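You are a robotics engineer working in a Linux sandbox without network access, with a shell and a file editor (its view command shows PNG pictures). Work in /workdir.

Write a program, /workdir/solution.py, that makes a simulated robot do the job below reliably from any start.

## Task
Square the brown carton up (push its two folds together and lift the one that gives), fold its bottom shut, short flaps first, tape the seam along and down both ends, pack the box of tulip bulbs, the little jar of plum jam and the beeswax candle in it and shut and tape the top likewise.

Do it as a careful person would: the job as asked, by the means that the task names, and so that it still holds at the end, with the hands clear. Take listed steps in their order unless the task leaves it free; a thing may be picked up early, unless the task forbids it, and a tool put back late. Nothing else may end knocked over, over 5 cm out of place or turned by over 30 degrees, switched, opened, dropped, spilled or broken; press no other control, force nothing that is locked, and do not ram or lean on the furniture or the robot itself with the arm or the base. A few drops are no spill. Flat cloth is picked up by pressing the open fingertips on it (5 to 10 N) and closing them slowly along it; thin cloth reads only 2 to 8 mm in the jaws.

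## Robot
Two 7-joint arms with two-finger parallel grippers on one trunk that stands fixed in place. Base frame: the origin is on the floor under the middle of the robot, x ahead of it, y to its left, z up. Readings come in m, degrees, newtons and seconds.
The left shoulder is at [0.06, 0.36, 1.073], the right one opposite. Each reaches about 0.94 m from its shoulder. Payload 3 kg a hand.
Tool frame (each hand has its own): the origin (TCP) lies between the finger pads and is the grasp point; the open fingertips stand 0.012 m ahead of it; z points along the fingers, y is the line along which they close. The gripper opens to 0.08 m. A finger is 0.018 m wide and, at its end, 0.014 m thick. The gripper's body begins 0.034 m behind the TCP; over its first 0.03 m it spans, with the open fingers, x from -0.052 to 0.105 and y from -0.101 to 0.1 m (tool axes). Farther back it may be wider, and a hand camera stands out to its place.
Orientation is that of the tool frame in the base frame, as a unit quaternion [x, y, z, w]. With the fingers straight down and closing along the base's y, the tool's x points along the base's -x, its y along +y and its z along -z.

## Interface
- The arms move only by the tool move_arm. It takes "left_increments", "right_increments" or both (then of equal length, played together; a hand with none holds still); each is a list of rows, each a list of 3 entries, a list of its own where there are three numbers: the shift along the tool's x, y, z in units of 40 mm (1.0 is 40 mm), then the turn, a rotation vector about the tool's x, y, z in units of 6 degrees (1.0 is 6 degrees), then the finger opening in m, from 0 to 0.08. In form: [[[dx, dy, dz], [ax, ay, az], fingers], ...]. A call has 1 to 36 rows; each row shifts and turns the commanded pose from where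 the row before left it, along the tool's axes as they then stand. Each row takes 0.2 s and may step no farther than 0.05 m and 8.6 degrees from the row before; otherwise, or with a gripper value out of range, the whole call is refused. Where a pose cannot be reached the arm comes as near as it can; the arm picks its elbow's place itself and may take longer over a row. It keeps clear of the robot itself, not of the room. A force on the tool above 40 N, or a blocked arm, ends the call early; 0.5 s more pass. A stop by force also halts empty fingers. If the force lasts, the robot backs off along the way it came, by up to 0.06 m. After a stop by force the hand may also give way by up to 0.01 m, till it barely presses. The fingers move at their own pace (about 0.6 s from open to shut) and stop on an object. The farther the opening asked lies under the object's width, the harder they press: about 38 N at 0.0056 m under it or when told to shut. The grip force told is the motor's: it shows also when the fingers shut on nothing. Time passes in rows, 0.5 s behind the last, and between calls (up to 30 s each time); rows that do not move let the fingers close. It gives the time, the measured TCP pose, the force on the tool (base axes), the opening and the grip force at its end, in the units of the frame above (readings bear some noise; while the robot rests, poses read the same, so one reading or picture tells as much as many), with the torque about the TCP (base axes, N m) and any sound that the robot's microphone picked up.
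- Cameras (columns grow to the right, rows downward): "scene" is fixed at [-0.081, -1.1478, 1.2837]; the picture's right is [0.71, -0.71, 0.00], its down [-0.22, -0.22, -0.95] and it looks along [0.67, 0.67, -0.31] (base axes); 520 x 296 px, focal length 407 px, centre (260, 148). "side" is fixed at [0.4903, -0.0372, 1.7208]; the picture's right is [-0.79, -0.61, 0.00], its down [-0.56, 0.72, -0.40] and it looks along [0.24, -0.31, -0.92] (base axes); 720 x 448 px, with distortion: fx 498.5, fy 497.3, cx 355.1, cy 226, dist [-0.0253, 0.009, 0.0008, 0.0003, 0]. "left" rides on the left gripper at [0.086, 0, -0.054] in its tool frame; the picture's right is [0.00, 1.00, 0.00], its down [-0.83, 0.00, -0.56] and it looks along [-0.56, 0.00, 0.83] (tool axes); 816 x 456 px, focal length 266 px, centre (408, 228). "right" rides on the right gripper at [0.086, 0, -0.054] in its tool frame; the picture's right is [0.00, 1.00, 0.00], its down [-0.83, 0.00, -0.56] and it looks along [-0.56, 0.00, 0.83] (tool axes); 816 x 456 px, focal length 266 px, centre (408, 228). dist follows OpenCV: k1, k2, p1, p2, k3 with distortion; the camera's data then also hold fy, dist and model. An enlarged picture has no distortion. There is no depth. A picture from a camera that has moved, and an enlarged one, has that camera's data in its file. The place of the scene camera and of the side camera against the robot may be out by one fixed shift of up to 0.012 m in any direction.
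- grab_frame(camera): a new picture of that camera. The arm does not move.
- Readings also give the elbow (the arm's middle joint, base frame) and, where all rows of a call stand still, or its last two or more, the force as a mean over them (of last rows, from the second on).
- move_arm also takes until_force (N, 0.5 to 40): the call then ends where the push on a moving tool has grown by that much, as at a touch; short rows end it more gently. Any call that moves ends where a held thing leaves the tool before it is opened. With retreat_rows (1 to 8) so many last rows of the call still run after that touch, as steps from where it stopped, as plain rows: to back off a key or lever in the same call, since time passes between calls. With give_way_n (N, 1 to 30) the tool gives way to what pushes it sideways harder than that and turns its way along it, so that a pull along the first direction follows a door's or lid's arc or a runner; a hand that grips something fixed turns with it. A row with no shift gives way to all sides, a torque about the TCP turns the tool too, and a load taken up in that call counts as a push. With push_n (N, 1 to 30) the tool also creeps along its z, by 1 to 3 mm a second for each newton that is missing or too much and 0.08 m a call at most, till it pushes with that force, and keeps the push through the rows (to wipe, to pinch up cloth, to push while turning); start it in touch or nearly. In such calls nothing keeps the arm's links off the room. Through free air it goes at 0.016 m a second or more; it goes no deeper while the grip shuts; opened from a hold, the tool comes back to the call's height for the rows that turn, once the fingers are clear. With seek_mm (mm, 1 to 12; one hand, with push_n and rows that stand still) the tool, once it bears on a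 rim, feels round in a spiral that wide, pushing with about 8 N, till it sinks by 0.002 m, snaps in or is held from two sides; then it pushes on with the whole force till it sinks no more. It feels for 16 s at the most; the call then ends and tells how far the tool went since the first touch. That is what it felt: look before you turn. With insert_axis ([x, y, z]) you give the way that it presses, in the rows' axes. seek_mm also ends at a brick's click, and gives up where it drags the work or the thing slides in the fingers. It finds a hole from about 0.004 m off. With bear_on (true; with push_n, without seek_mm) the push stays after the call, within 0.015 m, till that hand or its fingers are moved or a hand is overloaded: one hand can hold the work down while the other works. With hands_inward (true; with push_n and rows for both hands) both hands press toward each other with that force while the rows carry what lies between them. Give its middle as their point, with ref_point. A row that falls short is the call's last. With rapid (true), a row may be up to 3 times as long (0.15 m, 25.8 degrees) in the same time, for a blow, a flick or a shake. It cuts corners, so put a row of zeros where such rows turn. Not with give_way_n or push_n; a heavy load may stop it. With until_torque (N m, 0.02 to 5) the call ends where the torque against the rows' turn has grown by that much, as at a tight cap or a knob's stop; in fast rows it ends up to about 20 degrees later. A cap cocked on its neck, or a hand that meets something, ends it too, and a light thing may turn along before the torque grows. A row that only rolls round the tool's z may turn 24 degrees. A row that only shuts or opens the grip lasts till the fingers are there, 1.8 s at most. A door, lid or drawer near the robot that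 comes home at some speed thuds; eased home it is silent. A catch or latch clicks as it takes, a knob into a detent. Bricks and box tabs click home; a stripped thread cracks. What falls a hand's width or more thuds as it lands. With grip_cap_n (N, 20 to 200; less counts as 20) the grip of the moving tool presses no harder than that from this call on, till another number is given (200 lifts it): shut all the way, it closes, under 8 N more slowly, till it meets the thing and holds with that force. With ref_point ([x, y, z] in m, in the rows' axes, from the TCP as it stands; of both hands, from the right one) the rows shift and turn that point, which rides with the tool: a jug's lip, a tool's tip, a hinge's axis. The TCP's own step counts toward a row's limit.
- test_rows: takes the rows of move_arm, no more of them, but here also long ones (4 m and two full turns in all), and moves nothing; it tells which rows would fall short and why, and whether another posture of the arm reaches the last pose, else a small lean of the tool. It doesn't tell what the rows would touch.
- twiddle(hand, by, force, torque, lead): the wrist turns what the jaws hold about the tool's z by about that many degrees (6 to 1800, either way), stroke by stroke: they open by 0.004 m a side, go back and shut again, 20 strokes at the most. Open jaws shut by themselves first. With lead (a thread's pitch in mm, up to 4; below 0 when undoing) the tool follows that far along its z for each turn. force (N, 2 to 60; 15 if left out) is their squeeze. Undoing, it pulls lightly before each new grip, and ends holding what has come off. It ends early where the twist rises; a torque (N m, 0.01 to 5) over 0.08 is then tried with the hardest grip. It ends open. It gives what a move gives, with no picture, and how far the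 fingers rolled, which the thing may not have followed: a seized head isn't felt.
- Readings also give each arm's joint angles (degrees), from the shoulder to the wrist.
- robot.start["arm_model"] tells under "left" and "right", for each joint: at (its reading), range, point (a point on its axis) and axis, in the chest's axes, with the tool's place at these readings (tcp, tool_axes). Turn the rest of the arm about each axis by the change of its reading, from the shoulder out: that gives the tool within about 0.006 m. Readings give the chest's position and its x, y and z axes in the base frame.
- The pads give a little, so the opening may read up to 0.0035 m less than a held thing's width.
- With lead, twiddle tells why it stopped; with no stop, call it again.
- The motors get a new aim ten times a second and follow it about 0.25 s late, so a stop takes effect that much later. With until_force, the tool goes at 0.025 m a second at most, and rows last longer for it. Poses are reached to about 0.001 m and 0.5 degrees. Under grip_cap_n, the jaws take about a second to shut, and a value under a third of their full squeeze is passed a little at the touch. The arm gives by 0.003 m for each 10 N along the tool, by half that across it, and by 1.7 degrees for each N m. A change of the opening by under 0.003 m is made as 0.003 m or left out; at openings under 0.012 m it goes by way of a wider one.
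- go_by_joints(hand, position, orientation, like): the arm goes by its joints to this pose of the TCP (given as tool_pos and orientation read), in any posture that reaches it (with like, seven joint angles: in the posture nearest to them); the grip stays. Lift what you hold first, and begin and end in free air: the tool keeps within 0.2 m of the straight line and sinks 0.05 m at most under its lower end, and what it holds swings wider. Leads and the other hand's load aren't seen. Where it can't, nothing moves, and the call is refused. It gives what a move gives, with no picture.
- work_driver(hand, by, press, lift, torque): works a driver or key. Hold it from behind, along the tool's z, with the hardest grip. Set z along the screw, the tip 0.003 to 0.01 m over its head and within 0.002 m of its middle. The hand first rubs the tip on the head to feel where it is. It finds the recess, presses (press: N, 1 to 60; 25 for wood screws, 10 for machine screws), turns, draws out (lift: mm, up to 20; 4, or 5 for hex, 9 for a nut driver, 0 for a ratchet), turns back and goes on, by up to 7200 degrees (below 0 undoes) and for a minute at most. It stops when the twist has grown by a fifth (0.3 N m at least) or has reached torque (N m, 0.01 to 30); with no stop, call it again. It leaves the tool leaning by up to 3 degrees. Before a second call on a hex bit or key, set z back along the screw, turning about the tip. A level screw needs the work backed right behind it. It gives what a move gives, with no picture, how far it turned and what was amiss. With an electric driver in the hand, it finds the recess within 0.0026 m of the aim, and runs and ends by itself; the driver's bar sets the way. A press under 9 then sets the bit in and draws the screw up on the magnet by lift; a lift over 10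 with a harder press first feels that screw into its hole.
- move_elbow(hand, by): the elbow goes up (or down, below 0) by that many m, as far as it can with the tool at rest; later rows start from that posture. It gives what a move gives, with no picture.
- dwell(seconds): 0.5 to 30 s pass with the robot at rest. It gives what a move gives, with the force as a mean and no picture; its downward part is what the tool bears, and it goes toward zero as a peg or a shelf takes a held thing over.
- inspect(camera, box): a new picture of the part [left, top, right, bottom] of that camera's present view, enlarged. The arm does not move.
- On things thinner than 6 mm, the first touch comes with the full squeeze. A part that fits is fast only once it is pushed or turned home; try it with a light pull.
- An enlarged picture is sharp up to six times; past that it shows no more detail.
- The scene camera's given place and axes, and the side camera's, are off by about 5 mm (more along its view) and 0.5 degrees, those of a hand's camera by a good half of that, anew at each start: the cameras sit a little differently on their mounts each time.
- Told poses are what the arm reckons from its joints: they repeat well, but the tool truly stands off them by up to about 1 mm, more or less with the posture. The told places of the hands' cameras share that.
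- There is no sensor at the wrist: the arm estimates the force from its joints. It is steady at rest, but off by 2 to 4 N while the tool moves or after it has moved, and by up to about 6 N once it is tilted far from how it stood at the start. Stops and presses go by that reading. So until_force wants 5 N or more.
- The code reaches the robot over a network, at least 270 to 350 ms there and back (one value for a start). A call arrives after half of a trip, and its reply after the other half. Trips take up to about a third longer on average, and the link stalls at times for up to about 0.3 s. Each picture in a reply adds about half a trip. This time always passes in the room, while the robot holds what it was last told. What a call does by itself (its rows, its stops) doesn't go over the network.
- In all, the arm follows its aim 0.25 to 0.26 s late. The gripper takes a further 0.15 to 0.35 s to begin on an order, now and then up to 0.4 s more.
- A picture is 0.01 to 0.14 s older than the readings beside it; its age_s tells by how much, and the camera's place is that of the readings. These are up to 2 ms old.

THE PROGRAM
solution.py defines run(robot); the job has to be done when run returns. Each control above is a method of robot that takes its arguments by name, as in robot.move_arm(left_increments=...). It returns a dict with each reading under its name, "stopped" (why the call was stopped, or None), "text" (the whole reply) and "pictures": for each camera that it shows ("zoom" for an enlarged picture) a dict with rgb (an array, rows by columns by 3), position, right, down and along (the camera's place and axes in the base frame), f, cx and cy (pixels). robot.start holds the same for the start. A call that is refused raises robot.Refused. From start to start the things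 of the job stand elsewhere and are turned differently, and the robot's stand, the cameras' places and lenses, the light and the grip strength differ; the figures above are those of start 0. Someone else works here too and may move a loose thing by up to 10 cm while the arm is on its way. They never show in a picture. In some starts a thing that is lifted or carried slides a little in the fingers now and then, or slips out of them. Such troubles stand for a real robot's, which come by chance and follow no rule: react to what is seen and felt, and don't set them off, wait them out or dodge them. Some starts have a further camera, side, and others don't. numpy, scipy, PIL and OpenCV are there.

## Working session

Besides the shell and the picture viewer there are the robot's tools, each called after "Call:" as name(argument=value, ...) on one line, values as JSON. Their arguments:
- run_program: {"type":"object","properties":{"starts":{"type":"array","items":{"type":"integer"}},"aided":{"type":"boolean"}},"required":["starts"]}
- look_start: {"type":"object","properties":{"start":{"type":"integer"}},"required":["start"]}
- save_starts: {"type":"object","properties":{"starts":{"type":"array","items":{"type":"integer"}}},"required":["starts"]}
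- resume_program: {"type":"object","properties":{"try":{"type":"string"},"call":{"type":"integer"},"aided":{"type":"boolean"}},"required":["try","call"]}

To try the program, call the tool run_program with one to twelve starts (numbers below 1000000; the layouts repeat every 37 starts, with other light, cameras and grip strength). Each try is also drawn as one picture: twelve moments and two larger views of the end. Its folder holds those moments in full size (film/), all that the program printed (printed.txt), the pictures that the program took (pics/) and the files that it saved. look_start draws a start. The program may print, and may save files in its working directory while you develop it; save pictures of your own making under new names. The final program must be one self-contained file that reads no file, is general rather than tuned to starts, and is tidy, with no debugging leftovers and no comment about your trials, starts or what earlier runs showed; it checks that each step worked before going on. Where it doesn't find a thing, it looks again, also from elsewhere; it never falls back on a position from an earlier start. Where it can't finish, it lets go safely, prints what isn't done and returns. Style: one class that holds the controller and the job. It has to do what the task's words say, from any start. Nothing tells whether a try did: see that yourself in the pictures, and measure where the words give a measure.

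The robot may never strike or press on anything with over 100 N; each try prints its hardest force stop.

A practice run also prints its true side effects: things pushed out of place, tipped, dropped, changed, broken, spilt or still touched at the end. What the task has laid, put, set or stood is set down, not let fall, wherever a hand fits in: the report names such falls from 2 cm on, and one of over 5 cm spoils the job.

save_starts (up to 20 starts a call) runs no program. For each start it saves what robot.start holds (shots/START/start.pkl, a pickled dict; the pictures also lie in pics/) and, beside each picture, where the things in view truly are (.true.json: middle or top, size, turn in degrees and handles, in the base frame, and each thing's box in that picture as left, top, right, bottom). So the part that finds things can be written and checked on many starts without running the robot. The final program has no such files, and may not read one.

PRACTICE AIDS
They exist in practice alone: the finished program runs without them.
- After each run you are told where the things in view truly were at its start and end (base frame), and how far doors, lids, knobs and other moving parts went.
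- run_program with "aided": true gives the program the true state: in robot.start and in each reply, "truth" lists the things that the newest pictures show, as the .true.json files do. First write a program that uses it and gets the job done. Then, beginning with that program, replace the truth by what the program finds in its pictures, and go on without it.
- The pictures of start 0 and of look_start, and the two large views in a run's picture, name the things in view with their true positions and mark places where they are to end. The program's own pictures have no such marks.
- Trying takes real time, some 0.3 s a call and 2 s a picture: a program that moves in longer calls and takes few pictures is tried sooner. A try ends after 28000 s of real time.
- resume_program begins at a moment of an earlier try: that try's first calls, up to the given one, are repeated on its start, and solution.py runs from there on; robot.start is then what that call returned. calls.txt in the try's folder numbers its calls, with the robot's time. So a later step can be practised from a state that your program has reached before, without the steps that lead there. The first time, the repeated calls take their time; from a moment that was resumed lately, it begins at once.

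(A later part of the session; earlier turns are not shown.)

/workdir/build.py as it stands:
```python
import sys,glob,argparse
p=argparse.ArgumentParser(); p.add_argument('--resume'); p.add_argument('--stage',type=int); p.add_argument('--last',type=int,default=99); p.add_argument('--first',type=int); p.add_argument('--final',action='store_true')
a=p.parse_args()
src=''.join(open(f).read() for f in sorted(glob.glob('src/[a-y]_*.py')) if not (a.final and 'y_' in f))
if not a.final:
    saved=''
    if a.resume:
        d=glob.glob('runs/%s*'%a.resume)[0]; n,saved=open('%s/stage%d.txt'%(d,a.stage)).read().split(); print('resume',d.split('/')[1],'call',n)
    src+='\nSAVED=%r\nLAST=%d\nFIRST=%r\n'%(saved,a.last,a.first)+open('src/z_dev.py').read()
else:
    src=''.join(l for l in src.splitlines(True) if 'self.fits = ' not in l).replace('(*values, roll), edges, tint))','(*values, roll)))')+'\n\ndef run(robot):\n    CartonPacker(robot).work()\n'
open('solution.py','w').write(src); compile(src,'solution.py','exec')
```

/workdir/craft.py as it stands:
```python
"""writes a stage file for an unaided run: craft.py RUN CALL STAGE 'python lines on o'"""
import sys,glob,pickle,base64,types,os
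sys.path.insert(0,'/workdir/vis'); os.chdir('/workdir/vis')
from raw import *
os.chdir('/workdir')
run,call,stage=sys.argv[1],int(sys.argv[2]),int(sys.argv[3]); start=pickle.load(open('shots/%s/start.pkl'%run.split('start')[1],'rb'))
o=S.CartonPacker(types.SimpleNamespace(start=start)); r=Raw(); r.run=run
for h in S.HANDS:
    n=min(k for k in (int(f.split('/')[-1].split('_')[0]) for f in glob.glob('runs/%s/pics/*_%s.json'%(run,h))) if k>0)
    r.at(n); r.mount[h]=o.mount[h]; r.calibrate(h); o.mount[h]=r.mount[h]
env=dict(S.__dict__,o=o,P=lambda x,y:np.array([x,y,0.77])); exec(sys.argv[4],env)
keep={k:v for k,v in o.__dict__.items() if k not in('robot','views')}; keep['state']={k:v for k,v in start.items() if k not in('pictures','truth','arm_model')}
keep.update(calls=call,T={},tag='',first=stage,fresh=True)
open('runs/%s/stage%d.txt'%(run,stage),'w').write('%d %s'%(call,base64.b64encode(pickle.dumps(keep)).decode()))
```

```bash
cd /workdir && python3 craft.py 110_start138 418 17 "
o.middle=P(0.638,-0.136); o.yaw=-18; o.rim=RIM_UPRIGHT; o.wall=90; o.flaps=dict.fromkeys(FLAPS,90.); o.packed=set(PACKING)
o.homes={GUN:(P(0.819,-0.684),-12.3)}; o.things={GUN:o.homes[GUN]}; o.grasp=(GUN,0,0.0)
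" && python3 build.py --resume 110_start138 --stage 17
```

```text
resume 110_start138 call 418
```

Call:
resume_program(try="110_start138", call=418, aided=true)

```text
start 138: the program ran to its end; ended at 1324 s after 62 calls; force stops 0; side effects: none; picture: runs/112_start138/film.png
truly, at the start (base frame, m): brown carton middle [0.707, -0.248, 0.772], turned -74.0 degrees; box of tulip bulbs middle [0.606, -0.055, 0.791], turned 58.0 degrees; brown carton inside top [0.667, -0.26, 0.843], turned -74.0 degrees; little jar of plum jam middle [0.68, -0.533, 0.804], turned -74.0 degrees; beeswax candle middle [0.702, -0.03, 0.797], turned -68.0 degrees; brown carton back bottom flap middle [0.666, -0.406, 0.781], turned to 0.0 degrees (shut 90.0, open 0.0); brown carton right bottom flap middle [0.678, -0.433, 0.774], turned to -0.0 degrees (shut 90.0, open 0.0); brown carton front bottom flap middle [0.627, -0.271, 0.772], turned to 0.0 degrees (shut 90.0, open 0.0); brown carton back wall middle [0.746, -0.382, 0.781], turned to 178.0 degrees (shut 90.0, open 0.0); brown carton left bottom flap middle [0.622, -0.241, 0.778], turned to 0.0 degrees (shut 90.0, open 0.0); brown carton right wall middle [0.755, -0.411, 0.774], turned to 2.0 degrees (shut 90.0, open 0.0); arm rest board middle [0.635, -0.475, 0.66], turned 180.0 degrees
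truly, at the end (base frame, m): brown carton middle [0.616, -0.205, 0.82], turned 162.0 degrees; box of tulip bulbs middle [0.682, -0.145, 0.798], turned 101.0 degrees; brown carton inside top [0.638, -0.136, 0.778], turned 162.0 degrees; little jar of plum jam middle [0.59, -0.09, 0.811], turned 94.0 degrees; beeswax candle middle [0.587, -0.151, 0.804], turned -62.0 degrees; brown carton front top flap middle [0.627, -0.171, 0.868], turned to 90.2 degrees (shut 90.0, open 0.0); brown carton left top flap middle [0.698, -0.157, 0.864], turned to 89.9 degrees (shut 90.0, open 0.0); brown carton right top flap middle [0.573, -0.114, 0.864], turned to 89.9 degrees (shut 90.0, open 0.0)
truly, parts that move: brown carton back bottom flap turns from 90 (shut) to 0 (open) degrees: 0 at the start, -3.4 to 90.3 on the way, 90 at the end; brown carton right bottom flap turns from 90 (shut) to 0 (open) degrees: -0 at the start, -0 to 133.6 on the way, 89.7 at the end; brown carton front bottom flap turns from 90 (shut) to 0 (open) degrees: 0 at the start, -0.1 to 90.5 on the way, 90 at the end; brown carton back wall turns from 90 (shut) to 0 (open) degrees: 178 at the start, 45 to 178 on the way, 92.2 at the end; brown carton left bottom flap turns from 90 (shut) to 0 (open) degrees: 0 at the start, 0 to 130.5 on the way, 89.7 at the end; brown carton right wall turns from 90 (shut) to 0 (open) degrees: 2 at the start, 2 to 135 on the way, 87.8 at the end; brown carton left wall turns from 90 (shut) to 0 (open) degrees: 2 at the start, 2 to 135 on the way, 87.8 at the end; brown carton left top flap turns from 90 (shut) to 0 (open) degrees: 0 at the start, -107.7 to 101.9 on the way, 89.9 at the end
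```

```bash
cd /workdir && cat runs/112_start138/printed.txt; cut -c1-200 runs/112_start138/log.txt | grep -v '   err' | head -90
```

```text
#419 t1118 view_carton>rise |R p(502 -94 977) F(0 0 -1) g80.0 >> (616 -205 820) y162.0 t90 w88 t[90 90 90 90]
#420 t1123 travel>swing |L p(678 -13 1039) F(0 0 -1) g80.0 |R p(598 -260 1037) F(0 2 -1) g80.0 >> (616 -205 820) y162.0 t90 w88 t[90 90 90 90]
#421 t-1 view_carton>find_carton
#422 t-1 view_carton>find_carton
SEE carton True best0 q0.41 L3956 (636 -135) -17.6 w92 [85 75 81 71] ERR(0.9 0.2) -0.3 w-0.0 [-5 -15 -9 -19] BAD cpu0.7
#423 t1127 survey>rise |L p(677 -14 1070) F(0 1 0) g80.0 |R p(598 -259 1069) F(1 1 0) g80.0 >> (616 -205 820) y162.0 t90 w88 t[90 90 90 90]
#424 t1132 travel>swing |L p(549 -30 1100) F(0 1 -0) g80.0 |R p(550 -519 1100) F(1 0 -0) g80.0 >> (616 -205 820) y162.0 t90 w88 t[90 90 90 90]
#425 t-1 __init__>survey
#426 t-1 __init__>survey
SEE tape gun (795 -720) -4.0 tip90 e0.32 t0.35 ERR(0.7 3.2) 1.0 tilt90 z46 cpu14.3
#427 t1150 travel>swing |L p(449 300 1100) F(1 -1 0) g80.0 >> (616 -205 820) y162.0 t90 w? t[? ? 90 ?]
=== stage 17 put the tape gun back call 427 real 40
#428 t1152 travel>swing |L p(450 300 1100) F(0 0 -0) g80.0 >> (616 -205 820) y162.0 t90 w? t[? ? 90 ?]
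#429 t1155 travel>swing |R p(734 -720 989) F(0 1 0) g80.0 >> (616 -205 820) y162.0 t90 w? t[? ? ? ?]
#430 t-1 find_thing>fit_near
SEE tape gun (796 -723) -4.9 tip90 e0.50 t0.43 ERR(2.3 0.2) 0.1 tilt90 z46 cpu4.2
#431 t1163 travel>swing |R p(825 -725 1026) F(-1 0 0) g14.7 >> (616 -205 820) y162.0 t90 w? t[? ? ? ?]
#432 t1164 drag_gun>feel_down |R p(824 -726 966) F(1 2 0) g14.7 >> (616 -205 820) y162.0 t90 w? t[? ? ? ?]
#433 t1168 drag_gun>feel_down |R p(824 -727 906) F(1 2 1) g14.7 >> (616 -205 820) y162.0 t90 w? t[? ? ? ?]
#434 t1170 recover_gun>drag_gun |R p(824 -727 897) F(2 2 -1) g14.7 STOP row 7 (right hand): the force on the tool changed by as much as was asked; the  >> (616 -205 820) y162.0 t90 w? t[? ? ? ?]
JUMP teal tape gun [0.795, -0.724, 0.816] -5.0 [0.781, -0.649, 0.816] 21.0 88
#435 t1174 recover_gun>drag_gun |R p(807 -628 897) F(2 -0 4) g14.7 >> (616 -205 820) y162.0 t90 w? t[? ? ? ?]
#436 t1176 survey>rise |R p(806 -628 1071) F(1 1 -0) g14.7 >> (616 -205 820) y162.0 t90 w? t[? ? ? ?]
#437 t1179 travel>swing |L p(551 -29 1101) F(0 0 -0) g80.0 |R p(548 -522 1099) F(1 1 0) g79.6 >> (616 -205 820) y162.0 t90 w88 t[90 90 90 90]
#438 t-1 recover_gun>survey
#439 t-1 recover_gun>survey
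SEE tape gun (783 -648) 20.9 tip90 e0.41 t0.28 ERR(1.1 2.4) -0.1 tilt90 z46 cpu14.9
#440 t1198 travel>swing |L p(449 300 1100) F(0 0 1) g80.0 >> (616 -205 820) y162.0 t90 w? t[? ? 90 ?]
#441 t1203 travel>swing |L p(676 -12 1038) F(-0 -0 0) g80.0 |R p(598 -259 1040) F(4 1 -0) g79.6 >> (616 -205 820) y162.0 t90 w88 t[90 90 90 90]
#442 t-1 view_carton>find_carton
#443 t-1 view_carton>find_carton
SEE carton True best0 q0.47 L3834 (637 -135) -17.6 w92 [84 74 84 72] ERR(1.1 0.6) -0.3 w-0.0 [-6 -16 -6 -18] BAD cpu0.8
#444 t1210 travel>swing |L p(449 298 1101) F(1 0 -1) g80.0 >> (616 -205 820) y162.0 t90 w88 t[90 90 90 90]
#445 t1214 travel>swing |R p(723 -648 989) F(1 1 -2) g79.6 >> (616 -205 820) y162.0 t90 w? t[? ? ? ?]
#446 t-1 find_thing>fit_near
SEE tape gun (784 -649) 20.4 tip90 e0.48 t0.43 ERR(1.9 0.9) -0.6 tilt90 z46 cpu4.1
#447 t1221 travel>swing |R p(813 -638 987) F(0 2 1) g79.6 >> (616 -205 820) y162.0 t90 w? t[? ? ? ?]
#448 t1222 recover_gun>feel_down |R p(814 -638 927) F(1 2 1) g79.6 >> (616 -205 820) y162.0 t90 w? t[? ? ? ?]
#449 t1226 recover_gun>feel_down |R p(814 -638 868) F(1 1 -0) g79.6 >> (616 -205 820) y162.0 t90 w? t[? ? ? ?]
#450 t1228 tip_gun>grip |R p(814 -638 868) F(1 1 0) g50.0 >> (616 -205 820) y162.0 t90 w? t[? ? ? ?]
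JUMP teal tape gun [0.782, -0.65, 0.816] 21.0 [0.782, -0.65, 0.915] 21.0 90
#451 t1230 recover_gun>tip_gun |R p(814 -638 967) F(-0 2 -5) g50.0 >> (616 -205 820) y162.0 t90 w? t[? ? ? ?]
JUMP teal tape gun [0.782, -0.65, 0.915] 21.0 [0.699, -0.428, 0.931] 4.0 54
#452 t1234 travel>swing |R p(734 -397 973) F(0 1 -3) g50.0 >> (616 -205 820) y162.0 t90 w88 t[90 90 90 90]
JUMP teal tape gun [0.699, -0.428, 0.931] 4.0 [0.698, -0.431, 0.851] 4.0 54
#453 t1236 tip_gun>set_down |R p(732 -400 894) F(2 2 -4) g50.0 >> (616 -205 820) y162.0 t90 w88 t[90 90 90 90]
JUMP teal tape gun [0.698, -0.431, 0.851] 4.0 [0.697, -0.43, 0.819] 5.0 54
#454 t1238 tip_gun>set_down |R p(731 -399 861) F(1 1 -4) g50.0 >> (616 -205 820) y162.0 t90 w88 t[90 90 90 90]
#455 t1240 set_down>grip |R p(731 -399 860) F(2 2 -2) g64.0 >> (616 -205 820) y162.0 t90 w88 t[90 90 90 90]
JUMP teal tape gun [0.697, -0.426, 0.818] 5.0 [0.702, -0.415, 0.799] 12.0 0
#456 t1243 recover_gun>tip_gun |R p(718 -370 899) F(0 1 1) g80.0 >> (616 -205 820) y162.0 t90 w88 t[90 90 90 90]
#457 t1245 survey>rise |R p(718 -369 1069) F(2 2 0) g80.0 >> (616 -205 820) y162.0 t90 w88 t[90 90 90 90]
#458 t1248 travel>swing |L p(549 -30 1099) F(-1 0 1) g80.0 |R p(550 -519 1100) F(1 2 1) g80.0 >> (616 -205 820) y162.0 t90 w88 t[90 90 90 90]
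#459 t-1 recover_gun>survey
#460 t-1 recover_gun>survey
SEE tape gun (704 -414) 12.8 tip0 e0.50 t0.41 ERR(2.0 0.6) 0.8 tilt0 z29 cpu14.7
#461 t1267 travel>swing |L p(449 300 1101) F(-0 -0 -0) g80.0 >> (616 -205 820) y162.0 t90 w? t[? ? 90 ?]
#462 t1271 travel>swing |L p(677 -11 1037) F(-0 1 -0) g80.0 |R p(598 -259 1039) F(-0 -1 -1) g80.0 >> (616 -205 820) y162.0 t90 w88 t[90 90 90 90]
#463 t-1 view_carton>find_carton
#464 t-1 view_carton>find_carton
SEE carton True best0 q0.45 L3854 (636 -135) -17.6 w92 [84 75 83 72] ERR(0.8 0.7) -0.2 w0.0 [-6 -15 -7 -18] BAD cpu0.6
#465 t1277 travel>swing |R p(671 -440 960) F(0 2 -0) g60.1 >> (616 -205 820) y162.0 t90 w88 t[90 90 90 90]
#466 t-1 find_thing>fit_near
SEE tape gun (704 -414) 12.4 tip0 e0.52 t0.64 ERR(1.7 0.9) 0.4 tilt0 z29 cpu5.1
#467 t1284 pick>reach_for |R p(670 -438 849) F(2 1 0) g60.1 >> (616 -205 820) y162.0 t90 w88 t[90 90 90 90]
#468 t-1 still_there>fit_near
SEE tape gun (701 -414) 12.3 tip0 e0.38 t0.67 ERR(-0.7 0.8) 0.3 tilt0 z29 cpu7.2
#469 t1295 pick>reach_for |R p(671 -439 800) F(1 1 0) g60.1 >> (616 -205 820) y162.0 t90 w88 t[90 90 90 90]
#470 t1297 pick>grip |R p(671 -439 801) F(1 1 -0) g27.1 >> (616 -205 820) y162.0 t90 w88 t[90 90 90 90]
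#471 t1299 take_gun>pick |R p(685 -436 801) F(-1 0 -0) g27.1 >> (616 -205 820) y162.0 t90 w88 t[90 90 90 90]
#472 t1300 pick>grip |R p(684 -436 801) F(-2 -0 1) g22.1 >> (616 -205 820) y162.0 t90 w88 t[90 90 90 90]
#473 t1302 take_gun>pick |R p(684 -436 885) F(2 1 -4) g22.1 HELD(-27 17 11)h(62 -1 -18)t0 G33 T(0.50 0.38 0.12) >> (616 -205 820) y162.0 t90 w88 t[90 90 90 90]
#474 t1306 travel>swing |R p(786 -694 885) F(0 2 -4) g22.1 HELD(-27 17 10)h(62 -0 -18)t0 G33 T(0.36 0.29 0.10) >> (616 -205 820) y162.0 t90 w88 t[90 90 90 90]
#475 t1308 stand_down>set_down |R p(786 -694 831) F(0 2 -5) g22.1 HELD(-27 17 10)h(62 -1 -18)t0 G33 T(0.45 0.17 0.23) >> (616 -205 820) y162.0 t90 w88 t[90 90 90 90]
#476 t1311 stand_down>set_down |R p(786 -694 801) F(2 1 -2) g22.1 STOP row 9 (right hand): the force on the tool changed by as much as was asked; the  HELD(-27 17 11)h(62 -1 -17)t0 G33 T(0.52 0.32 -0.
#477 t1312 set_down>grip |R p(786 -694 801) F(1 1 1) g35.9 >> (616 -205 820) y162.0 t90 w88 t[90 90 90 90]
#478 t1314 stand_down>rise |R p(786 -695 950) F(1 2 -0) g35.9 >> (616 -205 820) y162.0 t90 w88 t[90 90 90 90]
#479 t-1 find_thing>fit_near
SEE tape gun (820 -684) -12.6 tip0 e0.54 t0.79 ERR(1.0 0.3) 0.4 tilt0 z29 cpu5.1
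=== end 479
#480 t1324 travel>swing |L p(450 300 1100) F(-1 -0 -0) g80.0 |R p(531 -481 1101) F(1 1 -1) g79.6 >> (616 -205 820) y162.0 t90 w? t[90 90 90 ?]
```

View /workdir/runs/112_start138/film.png

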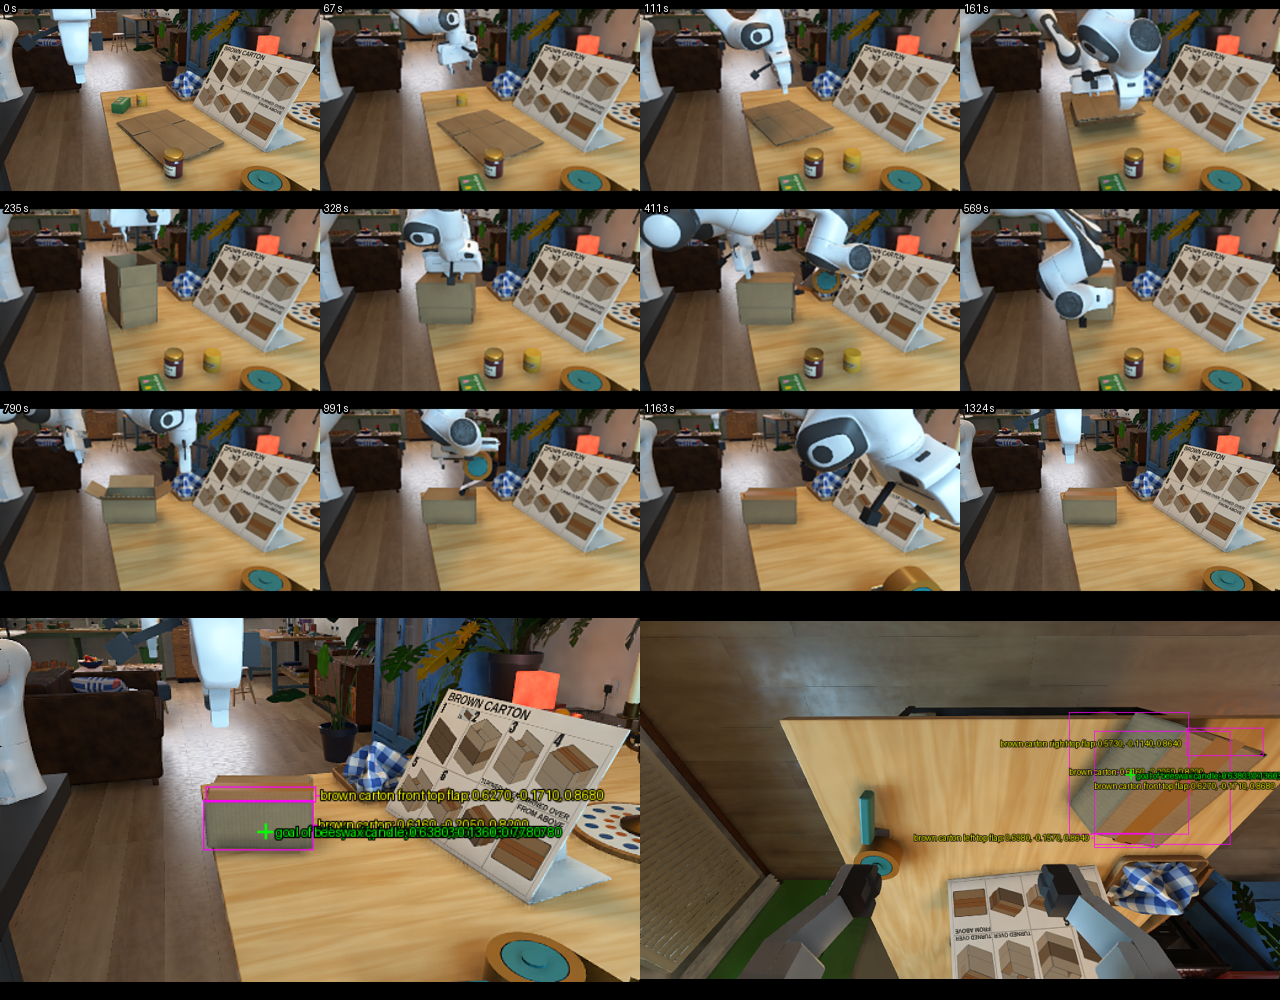

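```bash
cd /workdir && ls src && python3 build.py --final && python3 -m pyflakes solution.py 2>&1 | head; diff solution.py tmp/final_3.py | head -60; cp solution.py tmp/final_4.py; rm -rf tmp/src_113; cp -r src tmp/src_113
```

```text
a_head.py
a_sight.py
a_start.py
b_motion.py
c_vision.py
d_job.py
z_dev.py
python3.13: No module named pyflakes
724,727d723
<     def go_over(self, name):
<         """Takes the right hand to where its camera sees a thing whole."""
<         self.travel(right=(self.things[name][0] + (-0.06, 0, 0.22), frame(-UP, heading(180)), OPEN))
< 
800c796
<             self.go_over(name)
---
>             self.travel(right=(self.things[name][0] + (-0.03, 0, 0.2), frame(-UP, heading(180)), OPEN))
973,974d968
<         self.go_over(GUN)
<         self.find_thing(GUN)
981c975
<         elif self.feel_down(grasp(*self.things[GUN])):
---
>         elif self.reach_for(GUN, grasp):
985,990d978
<     def feel_down(self, pose):
<         """Brings the right hand down to a pose from which it hardly sees the gun. Returns whether nothing was in the way."""
<         self.travel(right=[shifted(pose, UP * 0.12), pose])
<         self.hover(right=shifted(pose, UP * 0.06))
<         return not self.move(right=pose, step=0.005, until_force=7)
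< 
1015,1016c1003,1004
<         poses = way(*choice)
<         if self.feel_down(poses[0]):
---
>         if self.reach_for(GUN, partial(over_roll, *choice)):
>             poses = way(*choice)
```

Call:
run_program(starts=[125,128,129,138,144,147])

```text
start 125: the program ran to its end; ended at 1221 s after 446 calls; force stops 1, the hardest at 40 N; side effects: none; picture: runs/113_start125/film.png
truly, at the start (base frame, m): brown carton middle [0.69, -0.23, 0.772], turned -90.0 degrees; box of tulip bulbs middle [0.638, 0.021, 0.791], turned 17.0 degrees; brown carton inside top [0.648, -0.23, 0.843], turned -90.0 degrees; little jar of plum jam middle [0.69, -0.545, 0.804], turned -90.0 degrees; beeswax candle middle [0.73, -0.05, 0.797], turned -90.0 degrees; brown carton back bottom flap middle [0.607, -0.37, 0.781], turned to 0.0 degrees (shut 90.0, open 0.0); brown carton front bottom flap middle [0.607, -0.23, 0.772], turned to 0.0 degrees (shut 90.0, open 0.0); brown carton left bottom flap middle [0.611, -0.2, 0.778], turned to 0.0 degrees (shut 90.0, open 0.0); brown carton back wall middle [0.69, -0.37, 0.781], turned to 178.0 degrees (shut 90.0, open 0.0); brown carton left wall middle [0.69, -0.2, 0.778], turned to 2.0 degrees (shut 90.0, open 0.0); brown carton back top flap middle [0.774, -0.37, 0.781], turned to 0.0 degrees (shut 90.0, open 0.0); checked napkin middle [0.969, 0.066, 0.807], its own corners [[1.05, -0.029, 0.783], [0.895, 0.105, 0.775], [1.008, 0.147, 0.775], [1.03, 0.123, 0.775]], 23% lying open; brown carton front top flap middle [0.774, -0.23, 0.772], turned to 0.0 degrees (shut 90.0, open 0.0); brown carton left top flap middle [0.77, -0.2, 0.778], turned to 0.0 degrees (shut 90.0, open 0.0)
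truly, at the end (base frame, m): brown carton middle [0.613, -0.197, 0.82], turned 162.0 degrees; box of tulip bulbs middle [0.677, -0.137, 0.798], turned -78.0 degrees; brown carton inside top [0.635, -0.129, 0.778], turned 162.0 degrees; little jar of plum jam middle [0.583, -0.081, 0.811], turned 76.0 degrees; beeswax candle middle [0.58, -0.142, 0.804], turned -173.0 degrees; brown carton front top flap middle [0.624, -0.163, 0.868], turned to 90.2 degrees (shut 90.0, open 0.0); teal tape gun middle [0.731, -0.675, 0.799], turned 0.0 degrees; brown carton left top flap middle [0.694, -0.149, 0.864], turned to 89.9 degrees (shut 90.0, open 0.0); brown carton right top flap middle [0.569, -0.107, 0.864], turned to 89.9 degrees (shut 90.0, open 0.0)
truly, parts that move: brown carton back bottom flap turns from 90 (shut) to 0 (open) degrees: 0 at the start, -3.8 to 90.3 on the way, 90 at the end; brown carton front bottom flap turns from 90 (shut) to 0 (open) degrees: 0 at the start, -0.2 to 90.4 on the way, 90 at the end; brown carton left bottom flap turns from 90 (shut) to 0 (open) degrees: 0 at the start, 0 to 131.8 on the way, 89.7 at the end; brown carton back wall turns from 90 (shut) to 0 (open) degrees: 178 at the start, 45 to 178 on the way, 92.7 at the end; brown carton left wall turns from 90 (shut) to 0 (open) degrees: 2 at the start, 2 to 135 on the way, 87.3 at the end; brown carton back top flap turns from 90 (shut) to 0 (open) degrees: 0 at the start, -110.3 to 90.3 on the way, 90.2 at the end; brown carton front top flap turns from 90 (shut) to 0 (open) degrees: 0 at the start, -113.1 to 90.4 on the way, 90.2 at the end; brown carton left top flap turns from 90 (shut) to 0 (open) degrees: 0 at the start, -108.4 to 101.8 on the way, 89.9 at the end
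Trying to square the carton up: stopped in row 6 (right hand): the force on the tool passed its limit at 40 N (the readings are from after the stop); the commanded pose is now the measured one
Trying to tape the top: stopped in row 9 (right hand): the held thing left the tool; the commanded pose is now the measured one

start 128: the program ran to its end; ended at 1087 s after 415 calls; force stops 0; side effects: none; picture: runs/113_start128/film.png
truly, at the start (base frame, m): brown carton middle [0.72, -0.264, 0.772], turned -100.0 degrees; box of tulip bulbs middle [0.608, -0.027, 0.791], turned -128.0 degrees; brown carton inside top [0.678, -0.256, 0.843], turned -100.0 degrees; little jar of plum jam middle [0.657, -0.539, 0.804], turned -100.0 degrees; beeswax candle middle [0.74, -0.028, 0.797], turned -70.0 degrees; brown carton left bottom flap middle [0.647, -0.22, 0.778], turned to 0.0 degrees (shut 90.0, open 0.0); brown carton back bottom flap middle [0.612, -0.386, 0.781], turned to 0.0 degrees (shut 90.0, open 0.0); brown carton front bottom flap middle [0.637, -0.248, 0.772], turned to 0.0 degrees (shut 90.0, open 0.0); brown carton left wall middle [0.725, -0.234, 0.778], turned to 2.0 degrees (shut 90.0, open 0.0); brown carton back wall middle [0.694, -0.401, 0.781], turned to 178.0 degrees (shut 90.0, open 0.0); brown carton left top flap middle [0.804, -0.248, 0.778], turned to 0.0 degrees (shut 90.0, open 0.0); checked napkin middle [0.969, 0.066, 0.807], its own corners [[1.05, -0.029, 0.783], [0.895, 0.105, 0.775], [1.008, 0.147, 0.775], [1.03, 0.123, 0.775]], 23% lying open; brown carton front top flap middle [0.802, -0.279, 0.772], turned to 0.0 degrees (shut 90.0, open 0.0)
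truly, at the end (base frame, m): brown carton middle [0.616, -0.205, 0.82], turned 163.0 degrees; box of tulip bulbs middle [0.68, -0.144, 0.798], turned -78.0 degrees; brown carton inside top [0.637, -0.137, 0.778], turned 163.0 degrees; little jar of plum jam middle [0.589, -0.091, 0.811], turned 96.0 degrees; beeswax candle middle [0.585, -0.149, 0.804], turned -65.0 degrees; brown carton front top flap middle [0.627, -0.171, 0.868], turned to 90.2 degrees (shut 90.0, open 0.0); teal tape gun middle [0.719, -0.688, 0.799], turned 8.0 degrees; brown carton left top flap middle [0.697, -0.157, 0.864], turned to 89.9 degrees (shut 90.0, open 0.0); brown carton right top flap middle [0.572, -0.114, 0.864], turned to 89.9 degrees (shut 90.0, open 0.0)
truly, parts that move: brown carton left bottom flap turns from 90 (shut) to 0 (open) degrees: 0 at the start, 0 to 130.5 on the way, 89.7 at the end; brown carton back bottom flap turns from 90 (shut) to 0 (open) degrees: 0 at the start, -3.5 to 90.3 on the way, 90 at the end; brown carton front bottom flap turns from 90 (shut) to 0 (open) degrees: 0 at the start, -0.3 to 90.5 on the way, 90 at the end; brown carton left wall turns from 90 (shut) to 0 (open) degrees: 2 at the start, 2 to 135 on the way, 87.3 at the end; brown carton back wall turns from 90 (shut) to 0 (open) degrees: 178 at the start, 45 to 178 on the way, 92.7 at the end; brown carton left top flap turns from 90 (shut) to 0 (open) degrees: 0 at the start, -105.6 to 100.8 on the way, 89.9 at the end; brown carton front top flap turns from 90 (shut) to 0 (open) degrees: 0 at the start, -112.5 to 90.4 on the way, 90.2 at the end; brown carton back top flap turns from 90 (shut) to 0 (open) degrees: 0 at the start, -111.9 to 90.3 on the way, 90.2 at the end

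start 129: the program ran to its end; ended at 1062 s after 416 calls; force stops 0; side effects: none; picture: runs/113_start129/film.png
truly, at the start (base frame, m): brown carton middle [0.712, -0.255, 0.772], turned -66.0 degrees; box of tulip bulbs middle [0.636, -0.048, 0.791], turned 138.0 degrees; brown carton inside top [0.674, -0.272, 0.843], turned -66.0 degrees; little jar of plum jam middle [0.697, -0.549, 0.804], turned -109.0 degrees; beeswax candle middle [0.763, -0.042, 0.797], turned -104.0 degrees; brown carton back bottom flap middle [0.694, -0.417, 0.781], turned to 0.0 degrees (shut 90.0, open 0.0); brown carton front bottom flap middle [0.636, -0.289, 0.772], turned to 0.0 degrees (shut 90.0, open 0.0); brown carton left bottom flap middle [0.627, -0.26, 0.778], turned to 0.0 degrees (shut 90.0, open 0.0); brown carton right bottom flap middle [0.71, -0.443, 0.774], turned to -0.0 degrees (shut 90.0, open 0.0); brown carton left wall middle [0.699, -0.227, 0.778], turned to 2.0 degrees (shut 90.0, open 0.0); arm rest board middle [0.635, -0.475, 0.66], turned 180.0 degrees; brown carton back wall middle [0.77, -0.382, 0.781], turned to 178.0 degrees (shut 90.0, open 0.0)
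truly, at the end (base frame, m): brown carton middle [0.615, -0.202, 0.82], turned 163.0 degrees; box of tulip bulbs middle [0.678, -0.14, 0.798], turned 102.0 degrees; brown carton inside top [0.636, -0.133, 0.778], turned 163.0 degrees; little jar of plum jam middle [0.585, -0.086, 0.811], turned 32.0 degrees; beeswax candle middle [0.584, -0.149, 0.804], turned -128.0 degrees; brown carton front top flap middle [0.626, -0.167, 0.868], turned to 90.2 degrees (shut 90.0, open 0.0); brown carton left top flap middle [0.696, -0.152, 0.864], turned to 89.9 degrees (shut 90.0, open 0.0); brown carton right top flap middle [0.57, -0.112, 0.864], turned to 89.9 degrees (shut 90.0, open 0.0)
truly, parts that move: brown carton back bottom flap turns from 90 (shut) to 0 (open) degrees: 0 at the start, -3.8 to 90.3 on the way, 90 at the end; brown carton front bottom flap turns from 90 (shut) to 0 (open) degrees: 0 at the start, -0.2 to 90.4 on the way, 90 at the end; brown carton left bottom flap turns from 90 (shut) to 0 (open) degrees: 0 at the start, 0 to 132.8 on the way, 89.7 at the end; brown carton right bottom flap turns from 90 (shut) to 0 (open) degrees: -0 at the start, -0 to 129.5 on the way, 89.7 at the end; brown carton left wall turns from 90 (shut) to 0 (open) degrees: 2 at the start, 2 to 135 on the way, 87.3 at the end; brown carton back wall turns from 90 (shut) to 0 (open) degrees: 178 at the start, 45 to 178 on the way, 92.7 at the end; brown carton right wall turns from 90 (shut) to 0 (open) degrees: 2 at the start, 2 to 135 on the way, 87.3 at the end; brown carton left top flap turns from 90 (shut) to 0 (open) degrees: 0 at the start, -109 to 101.6 on the way, 89.9 at the end

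start 138: the program ran to its end; ended at 1213 s after 449 calls; force stops 0; side effects: none; picture: runs/113_start138/film.png
truly, at the start (base frame, m): brown carton middle [0.707, -0.248, 0.772], turned -74.0 degrees; box of tulip bulbs middle [0.606, -0.055, 0.791], turned 58.0 degrees; brown carton inside top [0.667, -0.26, 0.843], turned -74.0 degrees; little jar of plum jam middle [0.68, -0.533, 0.804], turned -74.0 degrees; beeswax candle middle [0.702, -0.03, 0.797], turned -68.0 degrees; brown carton back bottom flap middle [0.666, -0.406, 0.781], turned to 0.0 degrees (shut 90.0, open 0.0); brown carton right bottom flap middle [0.678, -0.433, 0.774], turned to -0.0 degrees (shut 90.0, open 0.0); brown carton front bottom flap middle [0.627, -0.271, 0.772], turned to 0.0 degrees (shut 90.0, open 0.0); brown carton back wall middle [0.746, -0.382, 0.781], turned to 178.0 degrees (shut 90.0, open 0.0); brown carton left bottom flap middle [0.622, -0.241, 0.778], turned to 0.0 degrees (shut 90.0, open 0.0); brown carton right wall middle [0.755, -0.411, 0.774], turned to 2.0 degrees (shut 90.0, open 0.0); arm rest board middle [0.635, -0.475, 0.66], turned 180.0 degrees
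truly, at the end (base frame, m): brown carton middle [0.615, -0.204, 0.82], turned 163.0 degrees; box of tulip bulbs middle [0.681, -0.144, 0.798], turned 101.0 degrees; brown carton inside top [0.636, -0.135, 0.778], turned 163.0 degrees; little jar of plum jam middle [0.591, -0.088, 0.811], turned 147.0 degrees; beeswax candle middle [0.585, -0.15, 0.804], turned -60.0 degrees; brown carton front top flap middle [0.626, -0.17, 0.868], turned to 90.2 degrees (shut 90.0, open 0.0); brown carton left top flap middle [0.697, -0.155, 0.864], turned to 89.9 degrees (shut 90.0, open 0.0); brown carton right top flap middle [0.572, -0.113, 0.864], turned to 89.9 degrees (shut 90.0, open 0.0)
truly, parts that move: brown carton back bottom flap turns from 90 (shut) to 0 (open) degrees: 0 at the start, -4.8 to 90.3 on the way, 90 at the end; brown carton right bottom flap turns from 90 (shut) to 0 (open) degrees: -0 at the start, -0 to 132.7 on the way, 89.7 at the end; brown carton front bottom flap turns from 90 (shut) to 0 (open) degrees: 0 at the start, 0 to 90.4 on the way, 90 at the end; brown carton back wall turns from 90 (shut) to 0 (open) degrees: 178 at the start, 45 to 178 on the way, 92 at the end; brown carton left bottom flap turns from 90 (shut) to 0 (open) degrees: 0 at the start, 0 to 130.7 on the way, 89.7 at the end; brown carton right wall turns from 90 (shut) to 0 (open) degrees: 2 at the start, 2 to 135 on the way, 88 at the end; brown carton left wall turns from 90 (shut) to 0 (open) degrees: 2 at the start, 2 to 135 on the way, 88 at the end; brown carton left top flap turns from 90 (shut) to 0 (open) degrees: 0 at the start, -109.2 to 103.2 on the way, 89.9 at the end
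Trying to tape the bottom: stopped in row 5 (right hand): the held thing left the tool; the commanded pose is now the measured one

start 144: the program ran to its end; ended at 1090 s after 417 calls; force stops 0; side effects: none; picture: runs/113_start144/film.png
truly, at the start (base frame, m): brown carton middle [0.683, -0.242, 0.772], turned -78.0 degrees; box of tulip bulbs middle [0.619, -0.041, 0.791], turned 53.0 degrees; brown carton inside top [0.642, -0.251, 0.843], turned -78.0 degrees; little jar of plum jam middle [0.726, -0.545, 0.804], turned -86.0 degrees; beeswax candle middle [0.729, -0.027, 0.797], turned -73.0 degrees; brown carton back bottom flap middle [0.631, -0.397, 0.781], turned to 0.0 degrees (shut 90.0, open 0.0); brown carton right bottom flap middle [0.641, -0.426, 0.774], turned to -0.0 degrees (shut 90.0, open 0.0); brown carton front bottom flap middle [0.601, -0.26, 0.772], turned to 0.0 degrees (shut 90.0, open 0.0); brown carton back wall middle [0.713, -0.379, 0.781], turned to 178.0 degrees (shut 90.0, open 0.0); light swift arm middle [0.602, -0.475, 0.679], turned -90.0 degrees; brown carton left bottom flap middle [0.598, -0.23, 0.778], turned to 0.0 degrees (shut 90.0, open 0.0); arm rest board middle [0.635, -0.475, 0.66], turned 180.0 degrees; brown carton left wall middle [0.676, -0.213, 0.778], turned to 2.0 degrees (shut 90.0, open 0.0); teal tape gun middle [0.729, -0.697, 0.799], turned 3.0 degrees; brown carton back top flap middle [0.795, -0.361, 0.781], turned to 0.0 degrees (shut 90.0, open 0.0)
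truly, at the end (base frame, m): brown carton middle [0.617, -0.204, 0.82], turned 162.0 degrees; box of tulip bulbs middle [0.682, -0.144, 0.798], turned 102.0 degrees; brown carton inside top [0.639, -0.136, 0.778], turned 162.0 degrees; little jar of plum jam middle [0.589, -0.09, 0.811], turned 55.0 degrees; beeswax candle middle [0.587, -0.15, 0.804], turned 114.0 degrees; brown carton front top flap middle [0.628, -0.17, 0.868], turned to 90.2 degrees (shut 90.0, open 0.0); light swift arm middle [0.602, -0.475, 0.679], turned -90.0 degrees; teal tape gun middle [0.731, -0.697, 0.799], turned 3.0 degrees; brown carton left top flap middle [0.699, -0.156, 0.864], turned to 89.9 degrees (shut 90.0, open 0.0); brown carton right top flap middle [0.573, -0.113, 0.864], turned to 89.9 degrees (shut 90.0, open 0.0)
truly, parts that move: brown carton back bottom flap turns from 90 (shut) to 0 (open) degrees: 0 at the start, -4.2 to 90.3 on the way, 90 at the end; brown carton right bottom flap turns from 90 (shut) to 0 (open) degrees: -0 at the start, -0 to 133.1 on the way, 89.7 at the end; brown carton front bottom flap turns from 90 (shut) to 0 (open) degrees: 0 at the start, 0 to 90.4 on the way, 90 at the end; brown carton back wall turns from 90 (shut) to 0 (open) degrees: 178 at the start, 45 to 178 on the way, 92.7 at the end; brown carton left bottom flap turns from 90 (shut) to 0 (open) degrees: 0 at the start, 0 to 131.7 on the way, 89.7 at the end; brown carton left wall turns from 90 (shut) to 0 (open) degrees: 2 at the start, 2 to 135 on the way, 87.3 at the end; brown carton back top flap turns from 90 (shut) to 0 (open) degrees: 0 at the start, -110.5 to 90.3 on the way, 90.2 at the end; brown carton left top flap turns from 90 (shut) to 0 (open) degrees: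 0 at the start, -106.2 to 103.3 on the way, 89.9 at the end

start 147: the program ran to its end; ended at 784 s after 231 calls; force stops 0; side effects: none; picture: runs/113_start147/film.png
truly, at the start (base frame, m): brown carton middle [0.641, -0.25, 0.772], turned -89.0 degrees; box of tulip bulbs middle [0.622, -0.013, 0.791], turned -66.0 degrees; brown carton inside top [0.598, -0.25, 0.843], turned -89.0 degrees; little jar of plum jam middle [0.688, -0.534, 0.804], turned -117.0 degrees; beeswax candle middle [0.72, -0.045, 0.797], turned -97.0 degrees; brown carton back bottom flap middle [0.559, -0.391, 0.781], turned to 0.0 degrees (shut 90.0, open 0.0); brown carton right bottom flap middle [0.563, -0.421, 0.774], turned to -0.0 degrees (shut 90.0, open 0.0); brown carton left bottom flap middle [0.56, -0.221, 0.778], turned to 0.0 degrees (shut 90.0, open 0.0); brown carton back wall middle [0.643, -0.39, 0.781], turned to 178.0 degrees (shut 90.0, open 0.0); brown carton right wall middle [0.643, -0.42, 0.774], turned to 2.0 degrees (shut 90.0, open 0.0); brown carton left wall middle [0.64, -0.22, 0.778], turned to 2.0 degrees (shut 90.0, open 0.0); brown carton front bottom flap middle [0.557, -0.251, 0.772], turned to 0.0 degrees (shut 90.0, open 0.0); brown carton left top flap middle [0.72, -0.218, 0.778], turned to 0.0 degrees (shut 90.0, open 0.0); brown carton back top flap middle [0.726, -0.388, 0.781], turned to 0.0 degrees (shut 90.0, open 0.0); brown carton front top flap middle [0.724, -0.249, 0.772], turned to 0.0 degrees (shut 90.0, open 0.0)
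truly, at the end (base frame, m): brown carton middle [0.592, -0.206, 0.889], turned -19.0 degrees; box of tulip bulbs middle [0.591, -0.596, 0.791], turned -135.0 degrees; brown carton inside top [0.615, -0.138, 0.931], turned -19.0 degrees; little jar of plum jam middle [0.688, -0.534, 0.804], turned -117.0 degrees; beeswax candle middle [0.8, -0.536, 0.797], turned -82.0 degrees; brown carton front bottom flap middle [0.602, -0.179, 0.959], turned to 52.9 degrees (shut 90.0, open 0.0); brown carton right bottom flap middle [0.682, -0.159, 0.934], turned to 88.7 degrees (shut 90.0, open 0.0); brown carton left bottom flap middle [0.555, -0.119, 0.934], turned to 88.7 degrees (shut 90.0, open 0.0); brown carton front top flap middle [0.593, -0.205, 0.805], turned to 1.4 degrees (shut 90.0, open 0.0); brown carton right wall middle [0.715, -0.172, 0.889], turned to 87.3 degrees (shut 90.0, open 0.0); brown carton back bottom flap middle [0.636, -0.099, 0.959], turned to 53.0 degrees (shut 90.0, open 0.0); light swift arm middle [0.602, -0.475, 0.679], turned -90.0 degrees; brown carton left wall middle [0.522, -0.106, 0.889], turned to 87.3 degrees (shut 90.0, open 0.0)
truly, parts that move: brown carton back bottom flap turns from 90 (shut) to 0 (open) degrees: 0 at the start, -3.3 to 90.3 on the way, 53 at the end; brown carton right bottom flap turns from 90 (shut) to 0 (open) degrees: -0 at the start, -0 to 135.7 on the way, 88.7 at the end; brown carton left bottom flap turns from 90 (shut) to 0 (open) degrees: 0 at the start, 0 to 129.2 on the way, 88.7 at the end; brown carton back wall turns from 90 (shut) to 0 (open) degrees: 178 at the start, 45 to 178 on the way, 92.7 at the end; brown carton right wall turns from 90 (shut) to 0 (open) degrees: 2 at the start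, 2 to 135 on the way, 87.3 at the end; brown carton left wall turns from 90 (shut) to 0 (open) degrees: 2 at the start, 2 to 135 on the way, 87.3 at the end; brown carton front bottom flap turns from 90 (shut) to 0 (open) degrees: 0 at the start, -0.4 to 90.4 on the way, 52.9 at the end; brown carton left top flap turns from 90 (shut) to 0 (open) degrees: 0 at the start, 0 to 0 on the way, 0 at the end
Trying to tape the bottom: stopped in row 31 (right hand): the held thing left the tool; the commanded pose is now the measured one
Trying to tape the bottom: could not find the tape gun
Trying to tape the bottom: could not find the tape gun
Trying to tape the bottom: it found no way there; nothing moved
Trying to tape the bottom: it found no way there; nothing moved
Trying to tape the bottom: it found no way there; nothing moved
Not done: tape the bottom, put the tape gun aside, turn the carton over, spread the top flaps, pack the box of tulip bulbs, pack the jar of plum jam, pack the beeswax candle, fold the short top flaps, fold the long top flaps, tape the top, put the tape gun back
```

View /workdir/runs/113_start147/film.png

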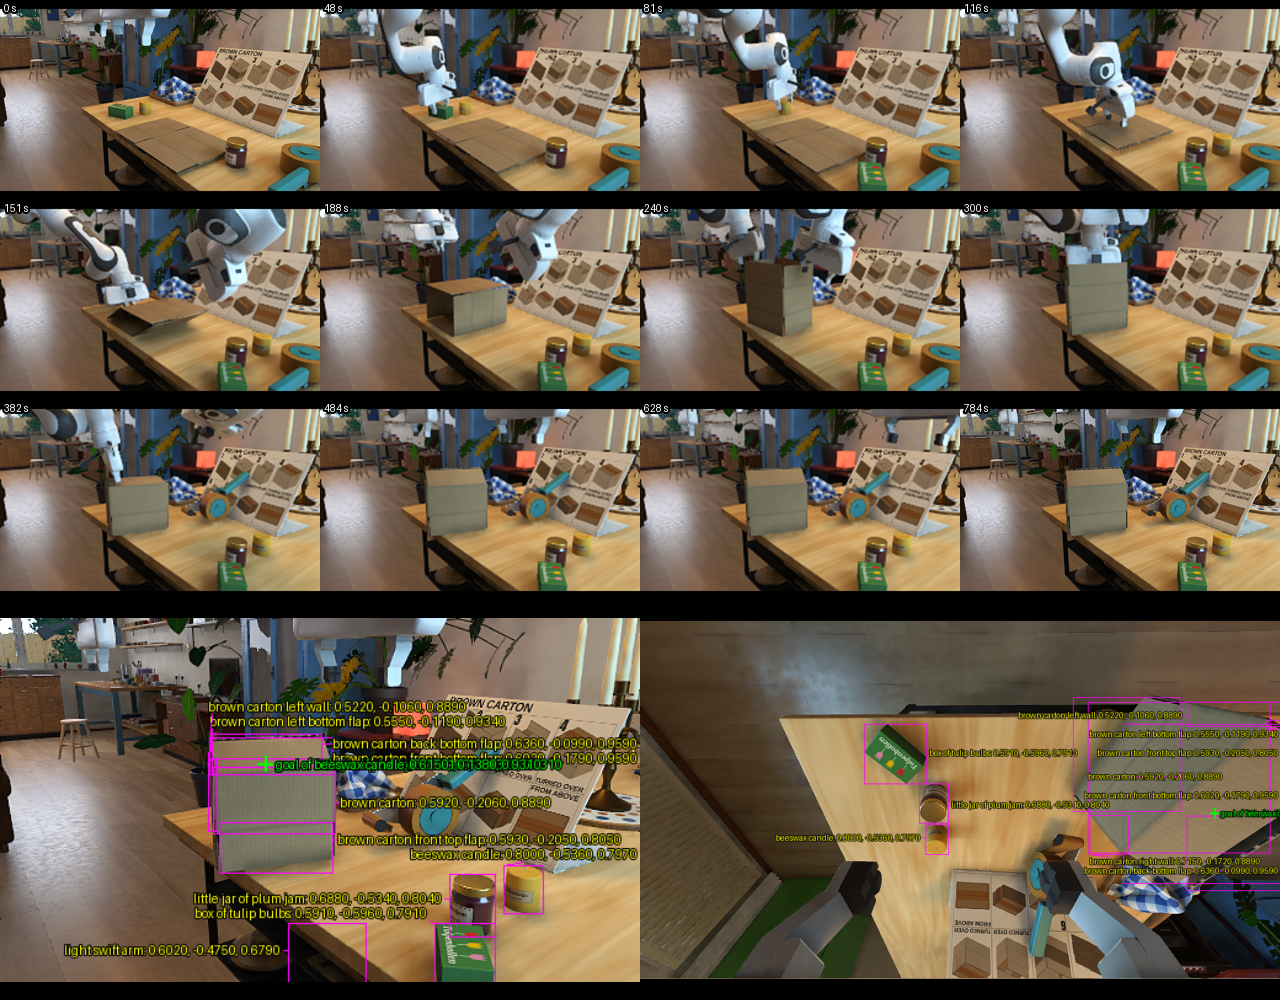

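```bash
cd /workdir; sed -n 165,235p runs/113_start147/calls.txt | tr '\n' ';' ; ls runs/113_start147/pics | grep png | tail -50 | tr '\n' ' '; cat mont.py; cat vis/raw.py
```

```text
165 505.8 s move_arm;166 506.2 s grab_frame;167 506.8 s grab_frame;168 523.7 s move_arm;169 524.1 s grab_frame;170 524.7 s grab_frame;171 540.3 s move_arm;172 542.3 s move_arm;173 542.6 s grab_frame;174 552.2 s move_arm;175 553.7 s move_arm;176 555.1 s move_arm;177 559.3 s move_arm;178 559.6 s grab_frame;179 560.3 s grab_frame;180 566.4 s move_arm;181 566.9 s grab_frame;182 567.5 s grab_frame;183 591.5 s move_arm;184 591.9 s grab_frame;185 592.5 s grab_frame;186 609.5 s move_arm;187 609.8 s grab_frame;188 610.4 s grab_frame;189 627.5 s move_arm;190 629.4 s move_arm;191 629.8 s grab_frame;192 639.6 s move_arm;193 642.2 s move_arm;194 644.5 s move_arm;195 645.8 s move_arm;196 646.9 s move_arm;197 647.9 s move_arm;198 652.1 s move_arm;199 652.5 s grab_frame;200 653.0 s grab_frame;201 659.3 s move_arm;202 659.7 s grab_frame;203 660.3 s grab_frame;204 685.5 s move_arm;205 685.8 s grab_frame;206 686.5 s grab_frame;207 706.3 s move_arm;208 707.8 s move_arm;209 710.3 s move_arm;210 712.6 s move_arm;211 714.6 s move_arm;212 715.7 s move_arm;213 719.8 s move_arm;214 720.2 s grab_frame;215 720.9 s grab_frame;216 727.2 s move_arm;217 727.6 s grab_frame;218 728.2 s grab_frame;219 750.6 s move_arm;220 750.9 s grab_frame;221 751.5 s grab_frame;222 770.7 s move_arm;223 772.2 s move_arm;224 774.6 s move_arm;225 776.8 s move_arm;226 778.6 s move_arm;227 779.7 s move_arm;228 783.4 s move_arm;119_right.png 127_left.png 129_right.png 132_left.png 133_right.png 148_left.png 149_right.png 151_left.png 152_right.png 157_right.png 159_right.png 174_left.png 175_right.png 177_left.png 179_right.png 182_left.png 183_right.png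 185_left.png 186_right.png 190_right.png 195_left.png 196_right.png 199_left.png 200_right.png 202_left.png 203_right.png 206_left.png 207_right.png 210_right.png 216_left.png 217_right.png 219_left.png 220_right.png 223_left.png 224_right.png 226_left.png 227_right.png 231_right.png 240_left.png 241_right.png 243_left.png 244_right.png 247_left.png 248_right.png 257_left.png 258_right.png 261_left.png 262_right.png 264_left.png 265_right.png import sys
from PIL import Image, ImageDraw
def mont(files, out, cols=2, w=720):
    ims=[]
    for f in files:
        im=Image.open(f).convert('RGB'); h=int(im.height*w/im.width); im=im.resize((w,h),Image.LANCZOS)
        ImageDraw.Draw(im).text((3,3),f.split('/')[-1],fill=(255,255,0)); ims.append(im)
    rows=[ims[i:i+cols] for i in range(0,len(ims),cols)]
    H=sum(max(i.height for i in r) for r in rows)
    M=Image.new('RGB',(w*cols,H)); y=0
    for r in rows:
        for j,i in enumerate(r): M.paste(i,(j*w,y))
        y+=max(i.height for i in r)
    M.save(out)
if __name__=='__main__':
    mont(sys.argv[4:],sys.argv[1],int(sys.argv[2]),int(sys.argv[3]))
"""offline harness on bare pictures (no looks.jsonl)"""
from off import *
from PIL import Image
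def entry(run,n,gap=0.08):
    f=glob.glob('/workdir/runs/%s/pics/%03d_*.json'%(run,n))[0]; c={k:(np.array(v) if isinstance(v,list) else v) for k,v in json.load(open(f)).items()}
    Rt=Rotation.from_matrix(np.column_stack([c[k] for k in('right','down','along')])@A0.T).as_matrix()
    c['rgb']=np.array(Image.open(f[:-5]+'.png').convert('RGB'))
    return dict(cam=f.split('_')[-1][:-5],pic=c,pose=(c['position']-Rt@CAM,Rt),gap=gap)
class Raw(Off):
    def start(s,run):
        ns=sorted(int(f.split('/')[-1].split('_')[0]) for f in glob.glob('/workdir/runs/%s/pics/*_right.json'%run)); s.run=run
        n=[k for k in ns if k>0][0]; s.at(n); s.calibrate('right'); return s
    def at(s,n,gap=0.08): e=entry(s.run,n,gap); s.g={e['cam']:e}; return s
    def grab_frame(s,camera): return {'pictures':{camera:s.g[camera]['pic']}}
    def view(s,n,gap=0.08):
        s.at(n,gap); v=s.look(list(s.g)[0]); v.rgb=list(s.g.values())[0]['pic']['rgb']; return v
def overlay(v,ends,z=3,col=(0,255,255),im=None):
    if im is None: im=cv2.resize(v.rgb,None,fx=z,fy=z,interpolation=cv2.INTER_CUBIC)
    for u in S.project(v,ends.mean(1)):
        if np.abs(u).max()<2000: cv2.circle(im,tuple(np.round(((u+.5)*z-.5)*16).astype(int)),16,col,-1,cv2.LINE_AA,4)
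    return im
def crop(im,v,p,z,r=110):
    u=(S.project(v,np.array(p))*z).astype(int); im=np.pad(im,((r*z,r*z),(r*z,r*z),(0,0))); return im[u[1]:u[1]+2*r*z,u[0]:u[0]+2*r*z]
```

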